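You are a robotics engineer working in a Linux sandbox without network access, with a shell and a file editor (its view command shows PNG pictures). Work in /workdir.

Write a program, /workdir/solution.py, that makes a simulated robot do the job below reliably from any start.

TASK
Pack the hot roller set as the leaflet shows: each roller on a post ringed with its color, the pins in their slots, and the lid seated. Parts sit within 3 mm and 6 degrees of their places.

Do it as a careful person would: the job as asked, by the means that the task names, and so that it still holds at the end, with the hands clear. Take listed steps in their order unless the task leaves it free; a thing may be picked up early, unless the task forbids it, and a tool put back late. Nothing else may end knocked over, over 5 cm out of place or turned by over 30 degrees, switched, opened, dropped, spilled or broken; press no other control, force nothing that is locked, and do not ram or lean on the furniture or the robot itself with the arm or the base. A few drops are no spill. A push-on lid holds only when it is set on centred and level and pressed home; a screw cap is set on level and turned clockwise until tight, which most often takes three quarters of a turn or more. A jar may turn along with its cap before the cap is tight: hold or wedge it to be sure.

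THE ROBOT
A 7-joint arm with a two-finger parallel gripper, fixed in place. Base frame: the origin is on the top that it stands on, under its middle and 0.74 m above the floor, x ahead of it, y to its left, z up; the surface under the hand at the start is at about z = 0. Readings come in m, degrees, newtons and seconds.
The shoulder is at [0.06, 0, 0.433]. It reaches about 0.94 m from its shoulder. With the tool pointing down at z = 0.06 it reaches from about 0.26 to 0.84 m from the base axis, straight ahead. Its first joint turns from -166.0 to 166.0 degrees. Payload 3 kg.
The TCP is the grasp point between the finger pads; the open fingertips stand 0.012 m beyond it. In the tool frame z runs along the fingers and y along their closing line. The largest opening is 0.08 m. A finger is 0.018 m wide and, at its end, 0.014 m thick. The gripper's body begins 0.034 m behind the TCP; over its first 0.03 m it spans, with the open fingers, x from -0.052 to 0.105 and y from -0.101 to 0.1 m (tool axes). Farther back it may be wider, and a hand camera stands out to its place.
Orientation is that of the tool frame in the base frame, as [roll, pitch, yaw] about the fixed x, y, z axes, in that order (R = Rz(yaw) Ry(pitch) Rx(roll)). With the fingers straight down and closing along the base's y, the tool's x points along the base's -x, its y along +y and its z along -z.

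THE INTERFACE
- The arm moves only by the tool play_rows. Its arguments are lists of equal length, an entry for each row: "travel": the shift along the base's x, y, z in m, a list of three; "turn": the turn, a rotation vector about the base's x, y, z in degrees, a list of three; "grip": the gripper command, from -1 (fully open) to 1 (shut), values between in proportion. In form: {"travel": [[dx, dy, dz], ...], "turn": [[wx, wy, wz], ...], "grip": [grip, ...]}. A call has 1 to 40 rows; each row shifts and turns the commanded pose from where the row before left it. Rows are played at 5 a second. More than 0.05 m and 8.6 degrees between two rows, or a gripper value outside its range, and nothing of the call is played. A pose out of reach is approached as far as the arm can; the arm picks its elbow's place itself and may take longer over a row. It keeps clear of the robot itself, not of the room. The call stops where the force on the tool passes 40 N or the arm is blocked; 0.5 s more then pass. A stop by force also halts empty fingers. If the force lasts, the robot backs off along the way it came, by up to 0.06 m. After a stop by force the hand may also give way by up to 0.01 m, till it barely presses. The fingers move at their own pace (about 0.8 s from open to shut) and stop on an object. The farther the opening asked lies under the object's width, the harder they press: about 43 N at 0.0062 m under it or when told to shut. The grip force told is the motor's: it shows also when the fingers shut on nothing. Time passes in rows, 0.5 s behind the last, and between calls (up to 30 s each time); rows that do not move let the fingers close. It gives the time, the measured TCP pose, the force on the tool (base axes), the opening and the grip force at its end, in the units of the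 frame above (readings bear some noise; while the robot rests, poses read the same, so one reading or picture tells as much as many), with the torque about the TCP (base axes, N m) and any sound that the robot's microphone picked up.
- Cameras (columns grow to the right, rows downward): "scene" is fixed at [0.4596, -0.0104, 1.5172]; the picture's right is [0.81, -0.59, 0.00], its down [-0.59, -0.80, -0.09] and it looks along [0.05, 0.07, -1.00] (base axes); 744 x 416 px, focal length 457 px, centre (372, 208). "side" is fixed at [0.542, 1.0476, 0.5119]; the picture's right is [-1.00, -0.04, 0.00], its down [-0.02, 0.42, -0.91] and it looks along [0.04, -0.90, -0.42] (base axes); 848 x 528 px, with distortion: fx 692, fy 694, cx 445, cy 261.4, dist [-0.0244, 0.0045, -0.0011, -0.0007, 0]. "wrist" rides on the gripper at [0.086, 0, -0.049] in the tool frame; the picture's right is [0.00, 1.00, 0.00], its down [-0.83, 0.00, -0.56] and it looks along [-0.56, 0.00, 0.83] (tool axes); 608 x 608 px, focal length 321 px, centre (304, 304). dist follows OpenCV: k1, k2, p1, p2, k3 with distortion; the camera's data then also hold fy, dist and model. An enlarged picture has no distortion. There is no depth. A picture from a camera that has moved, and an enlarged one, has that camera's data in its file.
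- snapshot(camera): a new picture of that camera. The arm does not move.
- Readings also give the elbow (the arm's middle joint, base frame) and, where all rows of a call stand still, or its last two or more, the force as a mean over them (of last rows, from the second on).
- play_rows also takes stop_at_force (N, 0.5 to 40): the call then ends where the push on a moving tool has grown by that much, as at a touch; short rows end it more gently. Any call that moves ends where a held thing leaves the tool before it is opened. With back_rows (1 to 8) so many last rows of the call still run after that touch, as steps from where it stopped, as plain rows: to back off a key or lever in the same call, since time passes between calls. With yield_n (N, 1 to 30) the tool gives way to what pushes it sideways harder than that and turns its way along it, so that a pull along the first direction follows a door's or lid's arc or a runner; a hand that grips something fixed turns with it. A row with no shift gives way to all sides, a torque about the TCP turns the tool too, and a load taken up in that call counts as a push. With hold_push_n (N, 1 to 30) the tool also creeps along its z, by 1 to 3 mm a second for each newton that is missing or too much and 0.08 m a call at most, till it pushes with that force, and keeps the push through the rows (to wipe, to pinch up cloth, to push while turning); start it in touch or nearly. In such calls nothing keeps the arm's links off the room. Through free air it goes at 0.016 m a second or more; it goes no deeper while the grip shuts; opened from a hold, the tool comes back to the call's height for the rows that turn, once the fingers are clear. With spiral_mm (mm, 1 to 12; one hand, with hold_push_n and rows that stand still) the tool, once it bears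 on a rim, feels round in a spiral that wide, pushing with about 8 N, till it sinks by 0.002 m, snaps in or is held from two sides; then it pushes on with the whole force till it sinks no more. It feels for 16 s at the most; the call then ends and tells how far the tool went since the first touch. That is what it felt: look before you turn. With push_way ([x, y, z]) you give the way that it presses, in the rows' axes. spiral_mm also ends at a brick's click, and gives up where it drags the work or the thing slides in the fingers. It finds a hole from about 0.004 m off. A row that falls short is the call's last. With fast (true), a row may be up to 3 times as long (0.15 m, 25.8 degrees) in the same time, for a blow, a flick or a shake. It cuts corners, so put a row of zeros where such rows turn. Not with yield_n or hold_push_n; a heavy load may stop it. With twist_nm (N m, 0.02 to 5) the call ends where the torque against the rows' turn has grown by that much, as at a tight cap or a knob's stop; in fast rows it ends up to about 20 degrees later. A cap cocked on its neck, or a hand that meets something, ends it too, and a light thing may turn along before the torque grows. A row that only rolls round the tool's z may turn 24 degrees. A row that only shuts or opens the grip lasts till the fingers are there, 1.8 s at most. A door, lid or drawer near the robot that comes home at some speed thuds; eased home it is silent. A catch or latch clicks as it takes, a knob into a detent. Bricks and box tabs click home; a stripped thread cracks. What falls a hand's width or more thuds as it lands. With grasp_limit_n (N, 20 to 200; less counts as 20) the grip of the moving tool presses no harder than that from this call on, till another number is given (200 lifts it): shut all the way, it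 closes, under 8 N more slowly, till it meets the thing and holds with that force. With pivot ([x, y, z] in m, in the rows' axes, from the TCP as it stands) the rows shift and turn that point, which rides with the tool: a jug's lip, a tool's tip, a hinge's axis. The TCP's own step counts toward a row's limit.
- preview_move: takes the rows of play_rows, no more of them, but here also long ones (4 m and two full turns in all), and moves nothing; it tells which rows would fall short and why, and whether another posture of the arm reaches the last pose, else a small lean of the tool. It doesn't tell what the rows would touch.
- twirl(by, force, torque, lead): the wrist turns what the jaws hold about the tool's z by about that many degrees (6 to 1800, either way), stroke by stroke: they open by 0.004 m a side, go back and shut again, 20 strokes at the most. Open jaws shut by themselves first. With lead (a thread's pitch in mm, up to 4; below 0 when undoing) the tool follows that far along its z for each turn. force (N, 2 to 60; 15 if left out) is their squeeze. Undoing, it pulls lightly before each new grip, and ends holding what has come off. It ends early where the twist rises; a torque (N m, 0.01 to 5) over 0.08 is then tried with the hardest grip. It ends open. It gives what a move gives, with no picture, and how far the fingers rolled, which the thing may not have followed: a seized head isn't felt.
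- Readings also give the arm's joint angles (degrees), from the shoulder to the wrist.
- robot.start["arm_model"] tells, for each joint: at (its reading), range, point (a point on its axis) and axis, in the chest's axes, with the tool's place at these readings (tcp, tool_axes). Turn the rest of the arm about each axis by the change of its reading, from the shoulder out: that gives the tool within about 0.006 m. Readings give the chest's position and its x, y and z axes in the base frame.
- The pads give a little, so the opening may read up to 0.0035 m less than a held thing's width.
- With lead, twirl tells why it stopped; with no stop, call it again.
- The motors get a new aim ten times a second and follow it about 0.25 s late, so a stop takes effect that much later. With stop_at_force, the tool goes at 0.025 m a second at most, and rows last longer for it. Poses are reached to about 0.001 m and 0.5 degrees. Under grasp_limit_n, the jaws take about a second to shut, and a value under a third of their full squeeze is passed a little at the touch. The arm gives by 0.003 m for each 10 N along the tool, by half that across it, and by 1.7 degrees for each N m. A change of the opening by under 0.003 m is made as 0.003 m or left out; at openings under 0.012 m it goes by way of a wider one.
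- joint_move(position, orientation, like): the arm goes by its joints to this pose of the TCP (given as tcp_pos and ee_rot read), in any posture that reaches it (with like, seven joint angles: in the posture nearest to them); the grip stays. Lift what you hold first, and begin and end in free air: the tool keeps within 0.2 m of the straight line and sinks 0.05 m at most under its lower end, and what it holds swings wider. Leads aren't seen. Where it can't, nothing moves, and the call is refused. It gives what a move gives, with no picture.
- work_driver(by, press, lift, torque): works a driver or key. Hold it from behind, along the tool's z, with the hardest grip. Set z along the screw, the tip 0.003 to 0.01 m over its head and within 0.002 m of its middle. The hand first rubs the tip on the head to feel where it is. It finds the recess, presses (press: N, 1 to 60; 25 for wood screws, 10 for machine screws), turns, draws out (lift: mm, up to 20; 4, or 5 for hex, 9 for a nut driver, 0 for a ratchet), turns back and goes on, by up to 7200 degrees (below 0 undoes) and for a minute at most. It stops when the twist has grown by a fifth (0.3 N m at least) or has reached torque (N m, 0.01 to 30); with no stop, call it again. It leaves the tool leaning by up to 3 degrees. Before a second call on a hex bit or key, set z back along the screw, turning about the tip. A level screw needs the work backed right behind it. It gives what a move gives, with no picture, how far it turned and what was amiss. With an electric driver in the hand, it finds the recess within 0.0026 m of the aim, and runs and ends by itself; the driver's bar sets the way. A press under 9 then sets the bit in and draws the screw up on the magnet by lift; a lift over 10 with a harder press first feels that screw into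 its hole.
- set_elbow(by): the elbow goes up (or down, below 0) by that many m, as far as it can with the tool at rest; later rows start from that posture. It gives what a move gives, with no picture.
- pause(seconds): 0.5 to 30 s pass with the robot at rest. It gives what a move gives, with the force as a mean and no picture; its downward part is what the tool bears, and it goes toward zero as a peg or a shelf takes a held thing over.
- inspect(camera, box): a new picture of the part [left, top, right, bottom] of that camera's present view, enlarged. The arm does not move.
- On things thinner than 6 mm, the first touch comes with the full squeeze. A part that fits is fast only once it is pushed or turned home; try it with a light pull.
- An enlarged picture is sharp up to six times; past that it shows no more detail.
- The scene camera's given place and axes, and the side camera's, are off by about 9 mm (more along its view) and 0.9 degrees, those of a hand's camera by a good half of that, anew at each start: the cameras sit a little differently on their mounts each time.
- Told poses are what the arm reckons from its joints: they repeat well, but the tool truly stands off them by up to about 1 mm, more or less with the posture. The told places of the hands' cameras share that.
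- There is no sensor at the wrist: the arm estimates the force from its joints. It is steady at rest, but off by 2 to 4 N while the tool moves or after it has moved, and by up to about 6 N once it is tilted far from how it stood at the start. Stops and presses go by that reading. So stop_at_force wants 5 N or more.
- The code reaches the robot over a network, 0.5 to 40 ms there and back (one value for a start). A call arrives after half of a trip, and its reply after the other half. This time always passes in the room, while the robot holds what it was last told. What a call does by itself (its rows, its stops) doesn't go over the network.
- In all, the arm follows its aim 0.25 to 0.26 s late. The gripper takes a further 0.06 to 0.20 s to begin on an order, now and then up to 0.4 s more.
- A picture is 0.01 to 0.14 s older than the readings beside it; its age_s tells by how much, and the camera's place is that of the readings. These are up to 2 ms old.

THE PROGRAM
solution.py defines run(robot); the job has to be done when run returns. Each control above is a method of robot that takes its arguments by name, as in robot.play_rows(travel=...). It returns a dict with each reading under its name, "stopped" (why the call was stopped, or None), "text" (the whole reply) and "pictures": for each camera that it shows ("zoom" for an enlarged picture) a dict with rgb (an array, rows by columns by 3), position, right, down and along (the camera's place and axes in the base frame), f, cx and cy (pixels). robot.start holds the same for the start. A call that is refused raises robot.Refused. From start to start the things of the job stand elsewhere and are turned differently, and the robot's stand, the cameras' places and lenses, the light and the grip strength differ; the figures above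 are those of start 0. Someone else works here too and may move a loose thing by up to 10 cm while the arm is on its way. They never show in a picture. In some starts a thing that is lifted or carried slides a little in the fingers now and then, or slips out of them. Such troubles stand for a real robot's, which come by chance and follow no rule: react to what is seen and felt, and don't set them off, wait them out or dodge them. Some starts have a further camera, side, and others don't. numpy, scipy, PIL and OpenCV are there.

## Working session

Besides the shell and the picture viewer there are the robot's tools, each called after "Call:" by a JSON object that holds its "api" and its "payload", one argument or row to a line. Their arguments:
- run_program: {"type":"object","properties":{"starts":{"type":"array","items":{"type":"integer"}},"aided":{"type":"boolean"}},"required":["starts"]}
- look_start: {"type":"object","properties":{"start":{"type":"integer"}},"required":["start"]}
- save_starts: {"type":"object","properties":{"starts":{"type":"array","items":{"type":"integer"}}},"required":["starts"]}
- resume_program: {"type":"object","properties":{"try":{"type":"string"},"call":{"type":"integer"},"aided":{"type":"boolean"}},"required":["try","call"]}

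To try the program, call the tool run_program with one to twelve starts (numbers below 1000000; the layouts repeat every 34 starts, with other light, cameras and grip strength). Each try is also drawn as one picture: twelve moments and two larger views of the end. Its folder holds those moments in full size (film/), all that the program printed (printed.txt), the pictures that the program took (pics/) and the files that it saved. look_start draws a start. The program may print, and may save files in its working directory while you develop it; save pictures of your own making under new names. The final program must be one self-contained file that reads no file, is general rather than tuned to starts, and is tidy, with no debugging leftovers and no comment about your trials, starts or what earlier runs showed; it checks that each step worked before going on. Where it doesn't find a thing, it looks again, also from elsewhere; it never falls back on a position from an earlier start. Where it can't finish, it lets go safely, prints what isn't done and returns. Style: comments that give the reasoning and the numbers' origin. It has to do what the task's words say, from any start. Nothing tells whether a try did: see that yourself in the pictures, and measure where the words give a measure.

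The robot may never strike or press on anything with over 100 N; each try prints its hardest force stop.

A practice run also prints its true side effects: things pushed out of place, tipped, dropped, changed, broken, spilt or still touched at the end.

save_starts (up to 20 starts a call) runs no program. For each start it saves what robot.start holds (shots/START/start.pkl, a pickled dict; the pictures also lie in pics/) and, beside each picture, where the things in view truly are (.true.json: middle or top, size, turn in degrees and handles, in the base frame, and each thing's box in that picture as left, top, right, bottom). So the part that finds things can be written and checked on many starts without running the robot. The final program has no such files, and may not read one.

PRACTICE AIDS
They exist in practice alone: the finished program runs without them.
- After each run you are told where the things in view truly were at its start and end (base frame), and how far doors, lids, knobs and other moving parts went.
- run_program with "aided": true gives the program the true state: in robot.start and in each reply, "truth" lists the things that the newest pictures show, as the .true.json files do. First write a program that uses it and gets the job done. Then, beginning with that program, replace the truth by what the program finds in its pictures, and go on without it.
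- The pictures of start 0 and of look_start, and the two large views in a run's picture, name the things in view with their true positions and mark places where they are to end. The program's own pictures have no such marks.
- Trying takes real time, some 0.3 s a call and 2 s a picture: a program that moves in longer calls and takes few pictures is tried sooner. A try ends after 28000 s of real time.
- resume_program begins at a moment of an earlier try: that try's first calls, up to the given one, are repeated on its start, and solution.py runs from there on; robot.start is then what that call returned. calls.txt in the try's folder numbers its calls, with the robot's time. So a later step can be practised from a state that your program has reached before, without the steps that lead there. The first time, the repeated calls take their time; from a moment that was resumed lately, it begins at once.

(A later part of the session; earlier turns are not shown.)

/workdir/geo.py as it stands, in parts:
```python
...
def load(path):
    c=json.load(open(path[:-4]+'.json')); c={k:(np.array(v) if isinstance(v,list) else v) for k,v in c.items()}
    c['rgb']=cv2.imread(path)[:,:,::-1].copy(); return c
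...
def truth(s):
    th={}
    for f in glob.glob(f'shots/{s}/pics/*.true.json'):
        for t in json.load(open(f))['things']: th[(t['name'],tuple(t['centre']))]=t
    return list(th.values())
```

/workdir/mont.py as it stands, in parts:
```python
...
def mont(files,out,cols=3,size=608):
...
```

View /workdir/pics/m.png

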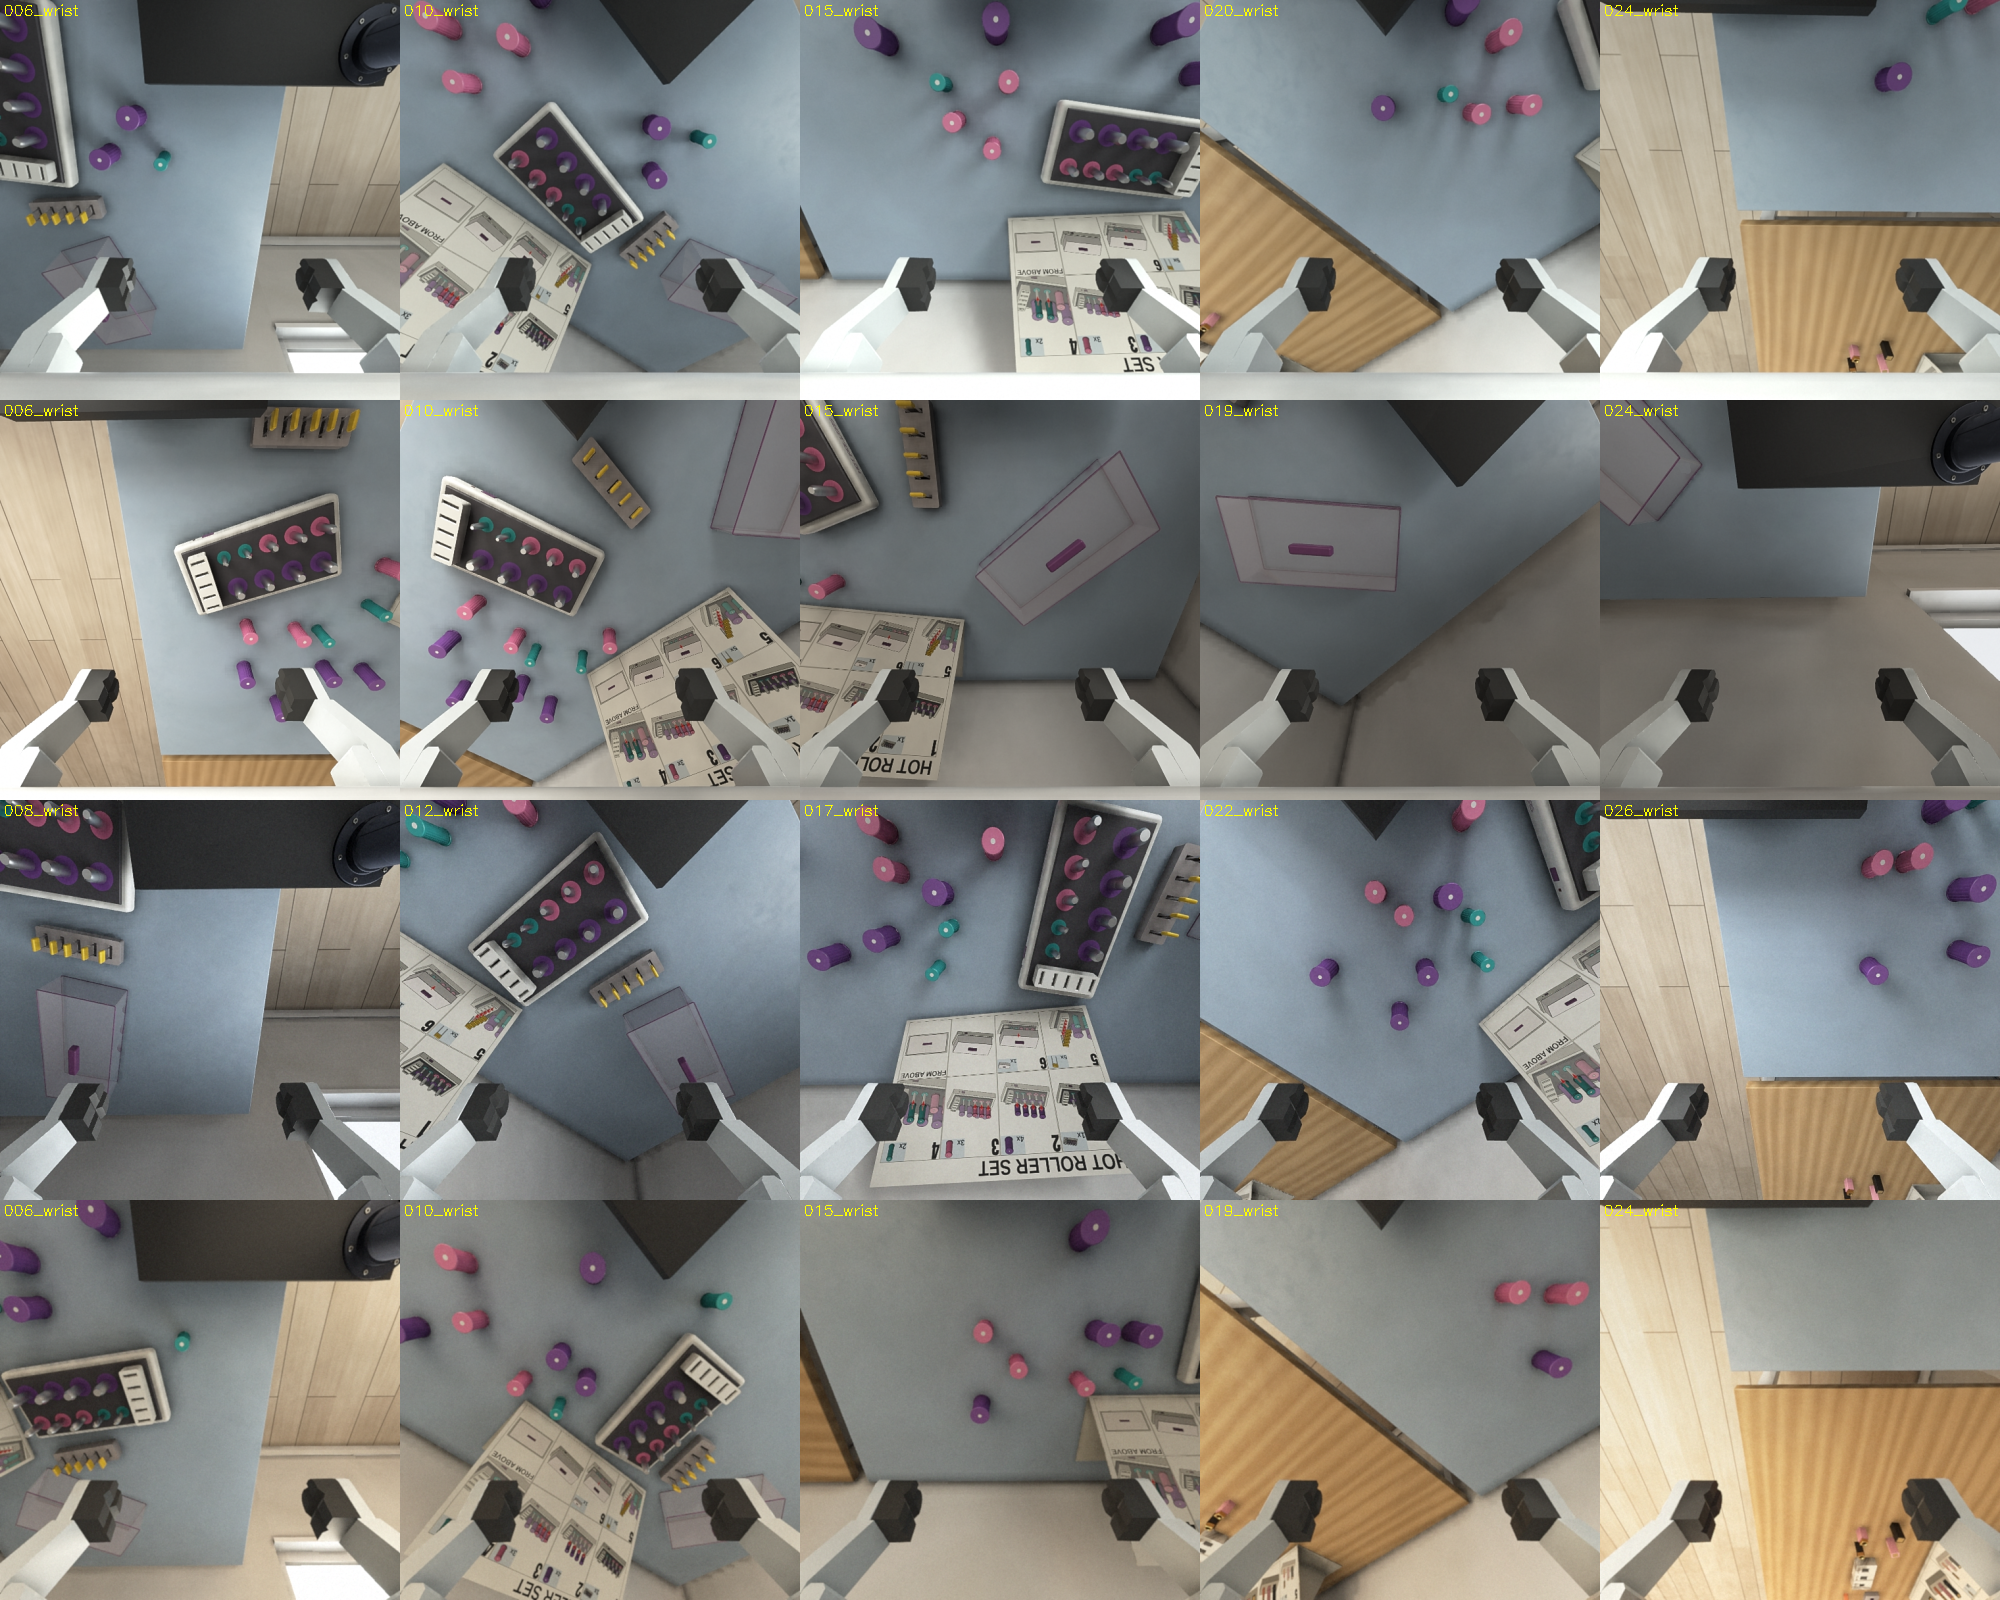

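```bash
cd /workdir && mkdir -p src && cat > src/a_geometry.py <<'E'
"""Packs the hot roller set in the leaflet's order: jumbo, large and small rollers, pins, lid.

Everything is found with the wrist camera. A sweep over the table gives the layout; the heater,
whose shape is known, then serves to calibrate the camera's mount. Each part is looked at again
just before it is gripped, measured in the fingers above its place, lowered under a force limit
and checked in a last picture. Lengths are in m, angles in degrees, poses are 4 x 4 matrices.
"""
import itertools
from dataclasses import dataclass

import cv2
import numpy as np
from scipy.ndimage import gaussian_filter1d
from scipy.optimize import least_squares
from scipy.spatial.transform import Rotation

# ---------------------------------------------------------------------------------------------
# The kit, as measured in close pictures from several sides. A thing's origin is the middle of
# its foot, with z up and x along its longer side.

ROLLER_RADIUS = {'jumbo': 0.020, 'large': 0.0165, 'small': 0.013}
ROLLER_HEIGHT = 0.062
DOT_RADIUS = 0.0035                          # the white dot on a roller's closed end

PIN_HEIGHT = 0.062
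PIN_HEAD = ((-0.0115, 0.0115), (-0.003, 0.003), (0.046, 0.062))     # x, y and z spans
PIN_IN_RACK = 0.004                          # height of a pin's tips while it stands in the rack
RACK = ((-0.02, 0.02), (-0.077, 0.077), (0.0, 0.03))

LID = ((-0.145, 0.145), (-0.072, 0.072), (0.0, 0.085))
LID_HANDLE = ((-0.03, 0.03), (-0.008, 0.008), (0.085, 0.101))

HEATER_BASE = ((-0.155, 0.155), (-0.08, 0.08), (0.0, 0.034))        # the lid rests on this
DECK = ((-0.139, 0.139), (-0.0675, 0.0675), (0.034, 0.046))         # and fits round this
PIN_BLOCK = ((0.0975, 0.1335), (-0.059, 0.059), (0.046, 0.0705))
POST_TOP = 0.092
POST_TIP_RADIUS = {'jumbo': 0.00675, 'large': 0.0047, 'small': 0.0028}
SLOT_MOUTH = (0.0135, 0.0035)                # half length and half width
# Where the parts' origins belong, in the heater's frame and in the leaflet's order.
SEATS = ([('jumbo', (-0.1085 + 0.055 * i, 0.032, 0.046)) for i in range(4)]
         + [('large', (-0.1125 + 0.047 * i, -0.035, 0.046)) for i in range(3)]
         + [('small', (0.026 + 0.041 * i, -0.035, 0.046)) for i in range(2)]
         + [('pin', (0.116, 0.024 * i, 0.049)) for i in range(-2, 3)]
         + [('lid', (0.0, 0.0, 0.034))])

# An A3 sheet that leans back by 30 degrees; its x points from its foot to its back.
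LEAFLET_WIDTH, LEAFLET_HEIGHT, LEAFLET_LEAN = 0.42, 0.265, np.tan(np.radians(30))

# Hue span and least saturation of each paint, once the robot's white fingers are made neutral.
PAINT = {'jumbo': (262, 295, 0.25), 'lid': (295, 322, 0.25), 'large': (322, 360, 0.25),
         'small': (165, 195, 0.45), 'pin': (42, 62, 0.70)}
# Sums of red, green and blue that fall off at the edge of a paint, whatever lies behind it.
CONTRAST = {'jumbo': (0.4, -1, 0.6), 'lid': (0.6, -1, 0.4), 'large': (1, -0.9, -0.1),
            'small': (-1, 0.55, 0.45), 'pin': (0.5, 0.5, -1), 'paper': (1, 0, -0.7),
            'bright': (0.33, 0.33, 0.33), 'dark': (-0.33, -0.33, -0.33)}

# ---------------------------------------------------------------------------------------------
# The robot, from its data sheet, its arm model and pictures of it. The hand's frame is the
# tool's, turned so that z points up the fingers and x the way the camera looks.

TOOL_TO_HAND = np.diag([-1.0, 1.0, -1.0])
SHOULDER = np.array([0.06, 0.0, 0.433])
WRIST_HEIGHT, WRIST_OFFSET = 0.207, 0.088    # from the TCP to joint 6: up the hand, then across
UPPER_ARM, FOREARM = 0.3266, 0.3928
MAX_GAP = 0.08
PLATE = ((-0.20, 0.16), (-0.14, 0.23), (0.07, 0.10))                # the arm is bolted to this
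FINGER = (((-0.009, 0.009), (0.0, 0.014), (-0.012, 0.006)),         # y counts from the pad
          ((-0.010, 0.010), (0.0, 0.020), (0.006, 0.014)),
          ((-0.011, 0.011), (0.0, 0.027), (0.014, 0.034)))
HAND_BODY = (((-0.024, 0.024), (-0.102, 0.102), (0.034, 0.05)),
             ((-0.032, 0.032), (-0.102, 0.102), (0.05, 0.107)),
             ((0.0, 0.052), (-0.016, 0.016), (0.04, 0.085)),        # connector
             ((-0.114, -0.075), (-0.015, 0.015), (0.046, 0.085)),   # camera
             ((-0.10, 0.0), (-0.012, 0.012), (0.065, 0.10)),        # its bracket
             ((-0.05, 0.05), (-0.09, 0.09), (0.107, 0.15)),
             ((-0.05, 0.05), (-0.05, 0.05), (0.15, 0.28)))


# ---------------------------------------------------------------------------------------------
# Geometry

def pose(position=(0, 0, 0), yaw=0.0, tilt=0.0, roll=0.0):
    frame = np.eye(4)
    frame[:3, :3] = Rotation.from_euler('ZYX', [yaw, tilt, roll], degrees=True).as_matrix()
    frame[:3, 3] = position
    return frame


def nudge(change):
    """The pose for a shift and a rotation vector (radians), six numbers in all."""
    frame = np.eye(4)
    frame[:3, :3] = cv2.Rodrigues(np.array(change[3:], float))[0]
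    frame[:3, 3] = change[:3]
    return frame


def apply(frame, points):
    return np.asarray(points, float) @ frame[:3, :3].T + frame[:3, 3]


def local(frame, points):
    return (np.asarray(points, float) - frame[:3, 3]) @ frame[:3, :3]


def raised(frame, height):
    return pose((0, 0, height)) @ frame


def angles(frame):
    """Yaw, tilt and roll, as pose() takes them."""
    return Rotation.from_matrix(frame[:3, :3]).as_euler('ZYX', degrees=True)


def apart(a, b):
    """Distance between two poses, seen from above."""
    return np.linalg.norm(a[:2, 3] - b[:2, 3])


def polar(point):
    """Distance from the arm's base axis, and bearing."""
    x, y = point[0] - SHOULDER[0], point[1] - SHOULDER[1]
    return np.hypot(x, y), np.degrees(np.arctan2(y, x))


def cartesian(radius, bearing, z):
    turn = np.radians(bearing)
    return np.array([SHOULDER[0] + radius * np.cos(turn), SHOULDER[1] + radius * np.sin(turn), z])


def lattice(xs, ys, zs):
    return np.stack(np.meshgrid(xs, ys, zs, indexing='ij'), -1).reshape(-1, 3).astype(float)


def corners(box):
    return lattice(*box)


def box_surface(box, step):
    points = lattice(*[np.linspace(lo, hi, int((hi - lo) / step) + 2) for lo, hi in box])
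    low, high = np.array(box).T
    return points[((points == low) | (points == high)).any(1)]


def circle(radius, z, count=24):
    turn = np.linspace(0, 2 * np.pi, count, endpoint=False)
    return np.c_[radius * np.cos(turn), radius * np.sin(turn), np.full(count, z)]


def box_distance(boxes, points):
    """Distance of each point from the nearest box; below zero inside it."""
    boxes = np.asarray(boxes).reshape(-1, 3, 2)
    out = np.abs(points[:, None] - boxes.mean(2)) - np.ptp(boxes, axis=2) / 2
    return (np.linalg.norm(np.maximum(out, 0), axis=2) + np.minimum(out.max(2), 0)).min(1)


def finger_boxes(gap):
    return [(x, sorted(side * (gap / 2 + np.array(y))), z)
            for x, y, z in FINGER for side in (-1, 1)]


def leaflet_points(across, heights):
    points = lattice([0], across, heights)
    points[:, 0] = points[:, 2] * LEAFLET_LEAN
    return points


def body(kind):
    """Points whose convex hull is the painted body of a part (box edges are rounded by 2 mm)."""
    if kind in ROLLER_RADIUS:
        return np.vstack([circle(ROLLER_RADIUS[kind], z) for z in (0, ROLLER_HEIGHT)])
    box = np.array(PIN_HEAD if kind == 'pin' else LID_HANDLE)
    ball = lattice([-1, 0, 1], [-1, 0, 1], [-1, 0, 1])
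    ball = 0.002 * ball / np.maximum(np.linalg.norm(ball, axis=1), 1)[:, None]
    return (corners(box + (0.002, -0.002))[:, None] + ball).reshape(-1, 3)


E
cat > src/b_vision.py <<'E'
# ---------------------------------------------------------------------------------------------
# Pictures

class Camera:
    """What is learnt about the wrist camera during the run."""

    def __init__(self):
        self.white = np.ones(3, np.float32)
        self.mount = np.zeros(6)             # how it sits off its told pose, as nudge() takes it

    def balance(self, views):
        """Takes the white of the fingers' backs as neutral; burnt-out pixels don't count."""
        pixels = np.vstack([view.raw[view.hull_mask(apply(view.hand, corners(box))) > 0]
                            for view in views for box in finger_boxes(view.gap)[-2:]])
        white = np.median(pixels[pixels.max(1) < 250], axis=0)
        self.white = (white / white.mean()).astype(np.float32)
        for view in views:
            view.develop()


class View:
    """One wrist picture, with the poses of the camera and of the hand."""

    def __init__(self, camera, picture, hand, gap):
        self.camera, self.hand, self.gap = camera, hand, gap
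        self.raw = np.asarray(picture['rgb'])[..., :3]
        self.focal = picture['f']
        self.centre = np.array([picture['cx'], picture['cy']]) - 0.5   # counted from pixel middles
        left, _, right = np.linalg.svd(np.array([picture[k] for k in ('right', 'down', 'along')]).T)
        self.told = pose(picture['position'])
        self.told[:3, :3] = left @ right
        # The fingers and the hand hide part of the picture.
        hidden = sum(self.hull_mask(apply(hand, corners(box)))
                     for box in finger_boxes(gap) + [HAND_BODY[0]])
        self.clear = np.float32(cv2.dilate(hidden, np.ones((9, 9), np.uint8)) == 0)
        self.develop()

    def develop(self):
        self.rgb = self.raw.astype(np.float32) / self.camera.white
        # Ratios of the channels don't change with the light's strength; the 4 calms dark pixels.
        red, green, blue = np.log(cv2.GaussianBlur(self.rgb, (0, 0), 0.8) + 4).transpose(2, 0, 1)
        self.chroma = np.dstack([red - (green + blue) / 2, (green - blue) * 0.866])
        self.hue = np.degrees(np.arctan2(self.chroma[..., 1], self.chroma[..., 0])) % 360
        self.saturation = np.linalg.norm(self.chroma, axis=2)
        self.grey = self.rgb.mean(2)

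    def paint(self, kind):
        low, high, least = PAINT[kind]
        return np.float32((self.hue >= low) & (self.hue < high) & (self.saturation > least))

    def frame(self, mount=None):
        return self.told @ nudge(self.camera.mount if mount is None else mount)

    def project(self, points, mount=None):
        seen = local(self.frame(mount), points)
        return seen[..., :2] / np.maximum(seen[..., 2:], 0.005) * self.focal + self.centre

    def on_plane(self, pixels, z):
        """Where the rays of these pixels meet the height z (far off if they don't)."""
        frame = self.frame()
        flat = (np.asarray(pixels, float) - self.centre) / self.focal
        rays = flat @ frame[:3, :2].T + frame[:3, 2]
        return frame[:3, 3] + rays * (z - frame[2, 3]) / np.minimum(rays[..., 2:], -0.01)

    @staticmethod
    def read(image, pixels):
        """The image between its pixels; zero outside it."""
        pixels = np.clip(pixels, -9, 9999).astype(np.float32)
        if pixels.ndim == 2:
            return cv2.remap(image, pixels[None], None, cv2.INTER_LINEAR)[0]
        return cv2.remap(image, pixels, None, cv2.INTER_LINEAR)

    def sample(self, image, points):
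        return self.read(image, self.project(points))

    def hull_mask(self, points):
        mask = np.zeros(self.raw.shape[:2], np.uint8)
        pixels = np.clip(self.project(points), -9999, 9999).round().astype(np.int32)
        return cv2.fillConvexPoly(mask, cv2.convexHull(pixels), 1)


class Grid:
    """A raster on a horizontal rectangle, to lay pictures flat at a chosen height."""

    def __init__(self, low, high, step):
        self.low, self.step = np.array(low[:2], float), step
        self.x, self.y = np.meshgrid(np.arange(low[0], high[0], step),
                                     np.arange(low[1], high[1], step), indexing='ij')

    def points(self, z):
        return np.dstack([self.x, self.y, np.full_like(self.x, z)])

    def mosaic(self, views, images, z):
        """The mean of the images over the views that show each cell; zero where none does."""
        total = weight = 0
        for view, image in zip(views, images):
            pixels = view.project(self.points(z))
            total = total + view.read(image * view.clear, pixels)
            weight = weight + view.read(view.clear, pixels)
        return total / np.maximum(weight, 0.5)


TABLE_AREA = ((-0.35, -1.0), (1.05, 1.0))    # all that the arm can reach, and a little more


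def best_match(views, grid, template, allowed=lambda yaw: True):
    """Tries a template at every cell and yaw; gives the best pose and its score.

    The template is a list of (images, points, weight): the images, one for each view, should be
    high at the points, which share one height.
    """
    margin = int(max(np.hypot(p[:, 0], p[:, 1]).max() for _, p, _ in template) / grid.step) + 2
    layers = [np.pad(grid.mosaic(views, images, points[0, 2]) * weight / len(points), margin)
              for images, points, weight in template]
    rows, columns = grid.x.shape
    best = (None, -np.inf)
    for yaw in range(0, 360, 3):
        score = np.zeros((rows, columns), np.float32)
        for layer, (_, points, _) in zip(layers, template):
            offsets = np.round(apply(pose(yaw=yaw), points)[:, :2] / grid.step).astype(int)
            for i, j in offsets + margin:
                score += layer[i:i + rows, j:j + columns]
        score = np.where(allowed(yaw), score, -np.inf)
        cell = np.unravel_index(score.argmax(), score.shape)
        if score[cell] > best[1]:
            best = (pose((grid.x[cell], grid.y[cell], 0), yaw), score[cell])
    return best


# ---------------------------------------------------------------------------------------------
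# Fitting a shape to its edges. An edge is (points, outward directions, name in CONTRAST), in
# the thing's own frame.

def rectangle_edges(centre, half, contrast, step):
    edges = []
    for axis, side in itertools.product((0, 1), (-1, 1)):
        count = int(2 * half[1 - axis] / step) + 1
        outward = side * np.eye(3)[axis]
        along = (np.arange(count) + 0.5) / count * 1.7 - 0.85         # corners are rounded
        points = centre + outward * half[axis] + np.outer(along * half[1 - axis], np.eye(3)[1 - axis])
        edges.append((points, np.tile(outward, (count, 1)), np.eye(3)[1 - axis], contrast))
    return edges


def circle_edge(centre, radius, contrast, count):
    outward = circle(1, 0, count)
    return centre + radius * outward, outward, np.cross((0, 0, 1), outward), contrast


def outline_edge(view, frame, kind):
    """The outline of a part's painted body, as this view has it."""
    points = body(kind)
    pixels = view.project(apply(frame, points))
    order = cv2.convexHull(pixels.astype(np.float32), returnPoints=False)[:, 0]
    order = np.append(order, order[0])
    run = np.append(0, np.cumsum(np.linalg.norm(np.diff(pixels[order], axis=0), axis=1) + 1e-9))
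    stations = np.linspace(0, run[-1], 48, endpoint=False)
    outline = np.stack([np.interp(stations, run, points[order, k]) for k in range(3)], 1)
    along = np.diff(points[order], axis=0)[np.searchsorted(run, stations, 'right') - 1]
    return outline, outline - points.mean(0), along, kind


def part_shape(kind):
    def shape(view, frame):
        edges = [outline_edge(view, frame, kind)]
        if kind == 'lid':                    # the clear lid shows a tinted line round its top
            edges += rectangle_edges((0, 0, LID[2][1]), (LID[0][1], LID[1][1]), 'lid', 0.008)
        return edges
    return shape


def heater_shape(filled):
    """The heater's edges, without those that posts or packed parts cover."""
    def shape(view, frame):
        eye = local(frame, view.frame()[:3, 3])
        block = np.array(PIN_BLOCK)
        edges = rectangle_edges(np.append(block[:2].mean(1), block[2, 1]),
                                np.ptp(block[:2], axis=1) / 2, 'bright', 0.008)
        for points, outward, along, contrast in rectangle_edges(
                (0, 0, DECK[2][1]), (DECK[0][1], DECK[1][1]), 'dark', 0.006):
            if (eye - points[0]) @ outward[0] > 0:   # a side that faces us is dark down to its foot
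                points[:, 2] = DECK[2][0]
            edges.append((points, outward, along, contrast))
        columns = [(0.116, y, 0.024, PIN_BLOCK[2][1]) for y in np.linspace(-0.045, 0.045, 5)]
        for seat, (kind, (x, y, z)) in enumerate(SEATS[:-1]):
            if seat in filled:
                columns.append((x, y, ROLLER_RADIUS.get(kind, 0.01) + 0.002, z + ROLLER_HEIGHT))
            elif kind == 'pin':
                edges += rectangle_edges((x, y, PIN_BLOCK[2][1]), SLOT_MOUTH, 'dark', 0.005)[:2]
            else:
                columns.append((x, y, POST_TIP_RADIUS[kind] + 0.005, POST_TOP))
                edges.append(circle_edge((x, y, z), ROLLER_RADIUS[kind], kind, 24))
                edges.append(circle_edge((x, y, POST_TOP), POST_TIP_RADIUS[kind], 'bright', 8))
        shown = []
        for points, outward, along, contrast in edges:
            keep = ~behind_columns(points, eye, np.array(columns))
            along = np.broadcast_to(along, points.shape)
            shown.append((points[keep], outward[keep], along[keep], contrast))
        return shown
    return shape


def behind_columns(points, eye, columns):
    """Which points an upright cylinder (x, y, radius, top) hides from the eye."""
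    sight = (eye - points)[:, None]
    offset = columns[:, :2] - points[:, None, :2]
    rise = columns[:, 3] - points[:, 2:]
    share = (sight[..., :2] * offset).sum(2) / ((sight[..., :2] ** 2).sum(2) + 1e-9)
    share = np.clip(share, 0, np.maximum(rise / sight[..., 2], 0))
    miss = np.linalg.norm(sight[..., :2] * share[..., None] - offset, axis=2)
    return ((miss < columns[:, 2]) & (rise > 0.002)).any(1)


def find_edges(view, frame, edges, reach):
    """Looks across each edge point, up to reach pixels, for the steepest fall of its contrast.

    Gives the points that were found, their pixels and normals, and how many were in view.
    """
    points, outward, along = (np.vstack([np.broadcast_to(e[k], e[0].shape) for e in edges])
                              for k in range(3))
    weights = np.vstack([np.tile(CONTRAST[e[3]], (len(e[0]), 1)) for e in edges])
    pixels = view.project(apply(frame, points))
    tangent = view.project(apply(frame, points + 1e-3 * along)) - pixels
    tangent /= np.linalg.norm(tangent, axis=1, keepdims=True) + 1e-12
    normal = tangent[:, ::-1] * (1, -1)
    away = view.project(apply(frame, points + 1e-3 * outward)) - pixels
    normal *= np.sign((away * normal).sum(1, keepdims=True))
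    steps = np.arange(-reach - 1, reach + 1.1, 0.5)
    lines = pixels[:, None] + steps[:, None] * normal[:, None]
    colours = sum(view.read(view.rgb, lines + k * tangent[:, None]) for k in (-1, 0, 1)) / 3
    fall = -2 * gaussian_filter1d((colours * weights[:, None]).sum(2), 1.6, order=1, mode='nearest')
    peak = np.clip(fall.argmax(1), 1, len(steps) - 2)
    before, at, after = (fall[np.arange(len(peak)), peak + k] for k in (-1, 0, 1))
    offset = steps[peak] + 0.25 * (after - before) / np.maximum(2 * at - before - after, 1e-6)
    in_view = view.read(view.clear, lines).min(1) > 0.99
    # Grain makes slopes of up to about one grey level a pixel.
    found = in_view & (at > 1.2) & (fall.argmax(1) == peak)
    return points[found], (pixels + offset[:, None] * normal)[found], normal[found], in_view.sum()


def fit(views, shape, frame, freedom, reaches=(10, 6, 3, 2), calibrate=False):
    """Moves a shape from a first guess onto its edges; gives its pose and the share that agrees.

    freedom holds how far off the guess may be along and about the thing's own axes (m, degrees).
    With calibrate, the camera's mount is fitted too; the data sheet has it off by 5 mm and 0.5 deg.
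    """
    camera = views[0].camera
    spread = np.array(list(freedom) + [0.005 * calibrate] * 3 + [0.5 * calibrate] * 3, float)
    spread[[3, 4, 5, 9, 10, 11]] *= np.pi / 180
    free = np.flatnonzero(spread)
    first_mount = camera.mount

    def unpack(values):
        change = np.zeros(12)
        change[free] = values * spread[free]
        return frame @ nudge(change[:6]), first_mount + change[6:]

    def misses(values):
        moved, mount = unpack(values)
        return np.concatenate([((view.project(apply(moved, points), mount) - pixels) * normal).sum(1)
                               for view, (points, pixels, normal, _) in zip(views, found)])

    values = np.zeros(len(free))
    for reach in reaches:
        moved, camera.mount = unpack(values)
        found = [find_edges(view, moved, shape(view, moved), reach) for view in views]
        # Cauchy's loss lets go of points that caught some other edge.
        values = least_squares(lambda v: np.append(misses(v), 0.3 * v), values, loss='cauchy',
                               f_scale=max(0.4, reach / 5), max_nfev=15).x
    moved, camera.mount = unpack(values)
    return moved, (np.abs(misses(values)) < 1.2).sum() / max(sum(f[3] for f in found), 20)


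ON_TABLE = (0.01, 0.01, 0, 0, 0, 5)          # freedom of a thing that stands on the table


# ---------------------------------------------------------------------------------------------
# Finding the things

def table_likeness(views):
    """For each view, 1 where a pixel has the table's colour, which prevails in the near field."""
    near = np.vstack([view.chroma[::8, ::8][:len(view.chroma) // 16].reshape(-1, 2)
                      for view in views])
    colour = np.median(near, axis=0)
    return [np.float32(np.linalg.norm(view.chroma - colour, axis=2) < 0.07) for view in views]


def find_heater(views, filled):
    """A dark deck in a white rim, with the right paint at each post; None if nothing is like it."""
    def paler(view):
        return np.clip(np.log((view.grey + 4) / (cv2.blur(view.grey, (61, 61)) + 4)), -0.5, 0.5)

    pale = [paler(view) for view in views]
    template = [(pale, lattice(np.linspace(-0.13, 0.08, 8), [-0.06, 0, 0.06], [DECK[2][1]]), -1),
                (pale, lattice(np.linspace(-0.14, 0.14, 8), [-0.076, 0.076], [DECK[2][0]]), 1),
                (pale, lattice([0.116], np.linspace(-0.036, 0.036, 4), [PIN_BLOCK[2][1]]), 0.5)]
    for kind, radius in ROLLER_RADIUS.items():
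        rings = np.vstack([circle(0.75 * radius, 0, 4) + at for k, at in SEATS if k == kind])
        template.append(([view.paint(kind) for view in views], rings, 0.6))
    guess, score = best_match(views, Grid(*TABLE_AREA, 0.006), template)
    frame, share = fit(views, heater_shape(filled), guess, ON_TABLE)
    return frame, score, share


def find_leaflet(views):
    """A sheet full of print that rises from the table and faces the robot."""
    table = table_likeness(views)
    paper, ink = [], []
    for view, is_table in zip(views, table):
        paper.append((1 - is_table) * np.float32(view.saturation < 0.3))
        dent = np.log((cv2.medianBlur(view.grey.astype(np.uint8), 9) + 4.0)
                      / (cv2.GaussianBlur(view.grey, (0, 0), 0.7) + 4))
        ink.append(np.minimum(4 * cv2.blur(np.float32(dent > 0.1), (15, 15)), 1) * paper[-1])
    half = LEAFLET_WIDTH / 2
    across = np.linspace(-half + 0.012, half - 0.012, 12)
    template = [(paper, leaflet_points(across, [0.01]), 1),
                (table, lattice([-0.012], across, [0]), 1)]
    for z in (0.02, 0.05):
        template += [(paper, leaflet_points(across[[0, -1]], [z]), 0.25),
                     (table, leaflet_points([-half - 0.012, half + 0.012], [z]), 0.25)]
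    for z in (0.05, 0.12, 0.19):
        template.append((ink, leaflet_points(across, [z]), 0.7))
    grid = Grid(*TABLE_AREA, 0.008)
    radius, bearing = polar((grid.x, grid.y))
    return best_match(views, grid, template,
                      lambda yaw: (radius < 1.0) & (np.cos(np.radians(yaw - bearing)) > 0.3))


def find_dots(view, kind, z):
    """The middles of upright rollers' tops at the height z: a pale dot in a disc of their paint."""
    paint = view.paint(kind)
    spots = view.on_plane(np.argwhere(paint[::3, ::3])[:, ::-1] * 3, z)
    spots = spots[polar(spots.T)[0] < 1.0]
    if not len(spots):
        return []
    grid = Grid(spots.min(0) - 0.02, spots.max(0) + 0.02, 0.0012)
    pixels = view.project(grid.points(z))
    distance = np.hypot(*np.mgrid[-15:16, -15:16]) * grid.step

    def mean(image, inner, outer):
        kernel = np.float32((distance >= inner) & (distance < outer))
        return cv2.filter2D(view.read(image, pixels), -1, kernel / kernel.sum())

    rim = (DOT_RADIUS + 0.003, ROLLER_RADIUS[kind] - 0.003)
    pale = view.rgb.min(2) + 4
    contrast = mean(pale, 0, DOT_RADIUS) / np.maximum(mean(pale, *rim), 1) - 1
    contrast[mean(paint, *rim) < 0.85] = 0
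    count, labels = cv2.connectedComponents(np.uint8(contrast > 0.15))
    dots = []
    for label in range(1, count):
        cells = labels == label
        weight = np.maximum(contrast[cells] - 0.6 * contrast[cells].max(), 0)
        dots.append((np.array([np.average(grid.x[cells], weights=weight),
                              np.average(grid.y[cells], weights=weight), z]), contrast[cells].max()))
    return dots


E
cat > build.sh <<'E'
cat src/[a-z]_*.py > solution.py
E
sh build.sh
cat > t2.py <<'E'
import sys,glob,time,pickle,numpy as np,cv2
from geo import load,truth
import solution as S
def mkview(cam,f,gap=.08):
    c=load(f)
    M=np.array([c['right'],c['down'],c['along']]).T
    Tc=np.eye(4);Tc[:3,:3]=M;Tc[:3,3]=c['position']
    C=np.eye(4);C[:3,:3]=np.array([[0,1,0],[.8273,0,.5618],[.5618,0,-.8273]]).T;C[:3,3]=[-.0866,0,.0492]
    H=Tc@np.linalg.inv(C); u,_,vt=np.linalg.svd(H[:3,:3]); H[:3,:3]=u@vt
    return S.View(cam,c,H,gap)
def survey(s):
    cam=S.Camera(); vs=[mkview(cam,f) for f in sorted(glob.glob(f'runs/006_start{s}/pics/*_wrist.png'))[1:]]
    cam.balance(vs); return cam,vs
ST=(1,2,3,6,9,11,14,19,24,26,27,33)
if __name__=='__main__':
  ims=[]
  for s in ST:
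    cam,vs=survey(s); T=truth(s); t0=time.time()
    h,sc,sh=S.find_heater(vs,set()); t1=time.time()
    ht=[t for t in T if 'heater' in t['name']][0]
    l,ls=S.find_leaflet(vs); t2=time.time()
    print(s,np.round(cam.white,2),'heater',np.round((h[:2,3]-ht['centre'][:2])*1000),round((S.angles(h)[0]-ht['yaw']+180)%360-180,1),'%.2f %.2f'%(sc,sh),'leaf',np.round(l[:2,3],2),round(S.angles(l)[0]),'%.2f'%ls,'t %.1f %.1f'%(t1-t0,t2-t1))
    v=max(vs,key=lambda v:v.hull_mask(S.apply(l,S.leaflet_points([-.21,.21],[0,.265]))).sum()*(S.local(v.frame(),l[:3,3])[2]>.2))
    im=np.clip(v.rgb*(.6+.4*v.clear[...,None]),0,255).astype(np.uint8)[:,:,::-1].copy()
    cv2.polylines(im,[v.project(S.apply(l,S.leaflet_points([-.21,.21],[0,.265])))[[0,1,3,2]].round().astype(np.int32)],True,(0,255,0),1)
    ims.append(im)
  from mont import mont; mont(ims,'pics/m.png',4,450)
E
python3 t2.py
```

```text
1 [1.01 1.   0.99] heater [-2.  2.] 0.3 2.21 0.80 leaf [0.49 0.34] -3 3.84 t 0.3 0.3
2 [1.12 0.98 0.9 ] heater [5. 4.] -0.5 1.90 0.42 leaf [0.52 0.14] 6 4.01 t 0.4 0.3
3 [1.   1.01 0.99] heater [-5.  2.] -0.0 1.89 0.40 leaf [0.54 0.22] 3 3.81 t 0.4 0.3
6 [1.05 1.   0.96] heater [ 2. -3.] -0.4 2.19 0.49 leaf [0.51 0.32] 0 3.70 t 0.3 0.3
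9 [1.04 0.99 0.97] heater [1. 4.] 0.1 2.13 0.47 leaf [0.51 0.21] 51 3.62 t 0.4 0.3
11 [1.05 1.01 0.94] heater [ 5. -1.] 0.1 1.93 0.42 leaf [ 0.53 -0.3 ] -6 3.94 t 0.4 0.3
14 [1.04 0.99 0.97] heater [7. 2.] 0.5 2.11 0.51 leaf [ 0.54 -0.02] 3 4.08 t 0.4 0.3
19 [1.03 0.99 0.98] heater [5. 2.] -1.0 2.29 0.70 leaf [0.53 0.19] -6 4.06 t 0.4 0.3
24 [0.98 1.   1.01] heater [4. 2.] 0.2 2.11 0.71 leaf [0.66 0.1 ] 39 3.81 t 0.3 0.3
26 [1.06 1.   0.94] heater [ 9. -0.] 0.6 1.79 0.40 leaf [0.66 0.11] 45 3.88 t 0.4 0.3
27 [1.09 1.01 0.9 ] heater [-1.  3.] 1.8 1.96 0.44 leaf [0.49 0.41] 0 3.48 t 0.4 0.3
33 [1.02 0.99 0.99] heater [-8.  4.] 0.2 2.15 0.50 leaf [0.73 0.06] -51 3.69 t 0.4 0.3
```

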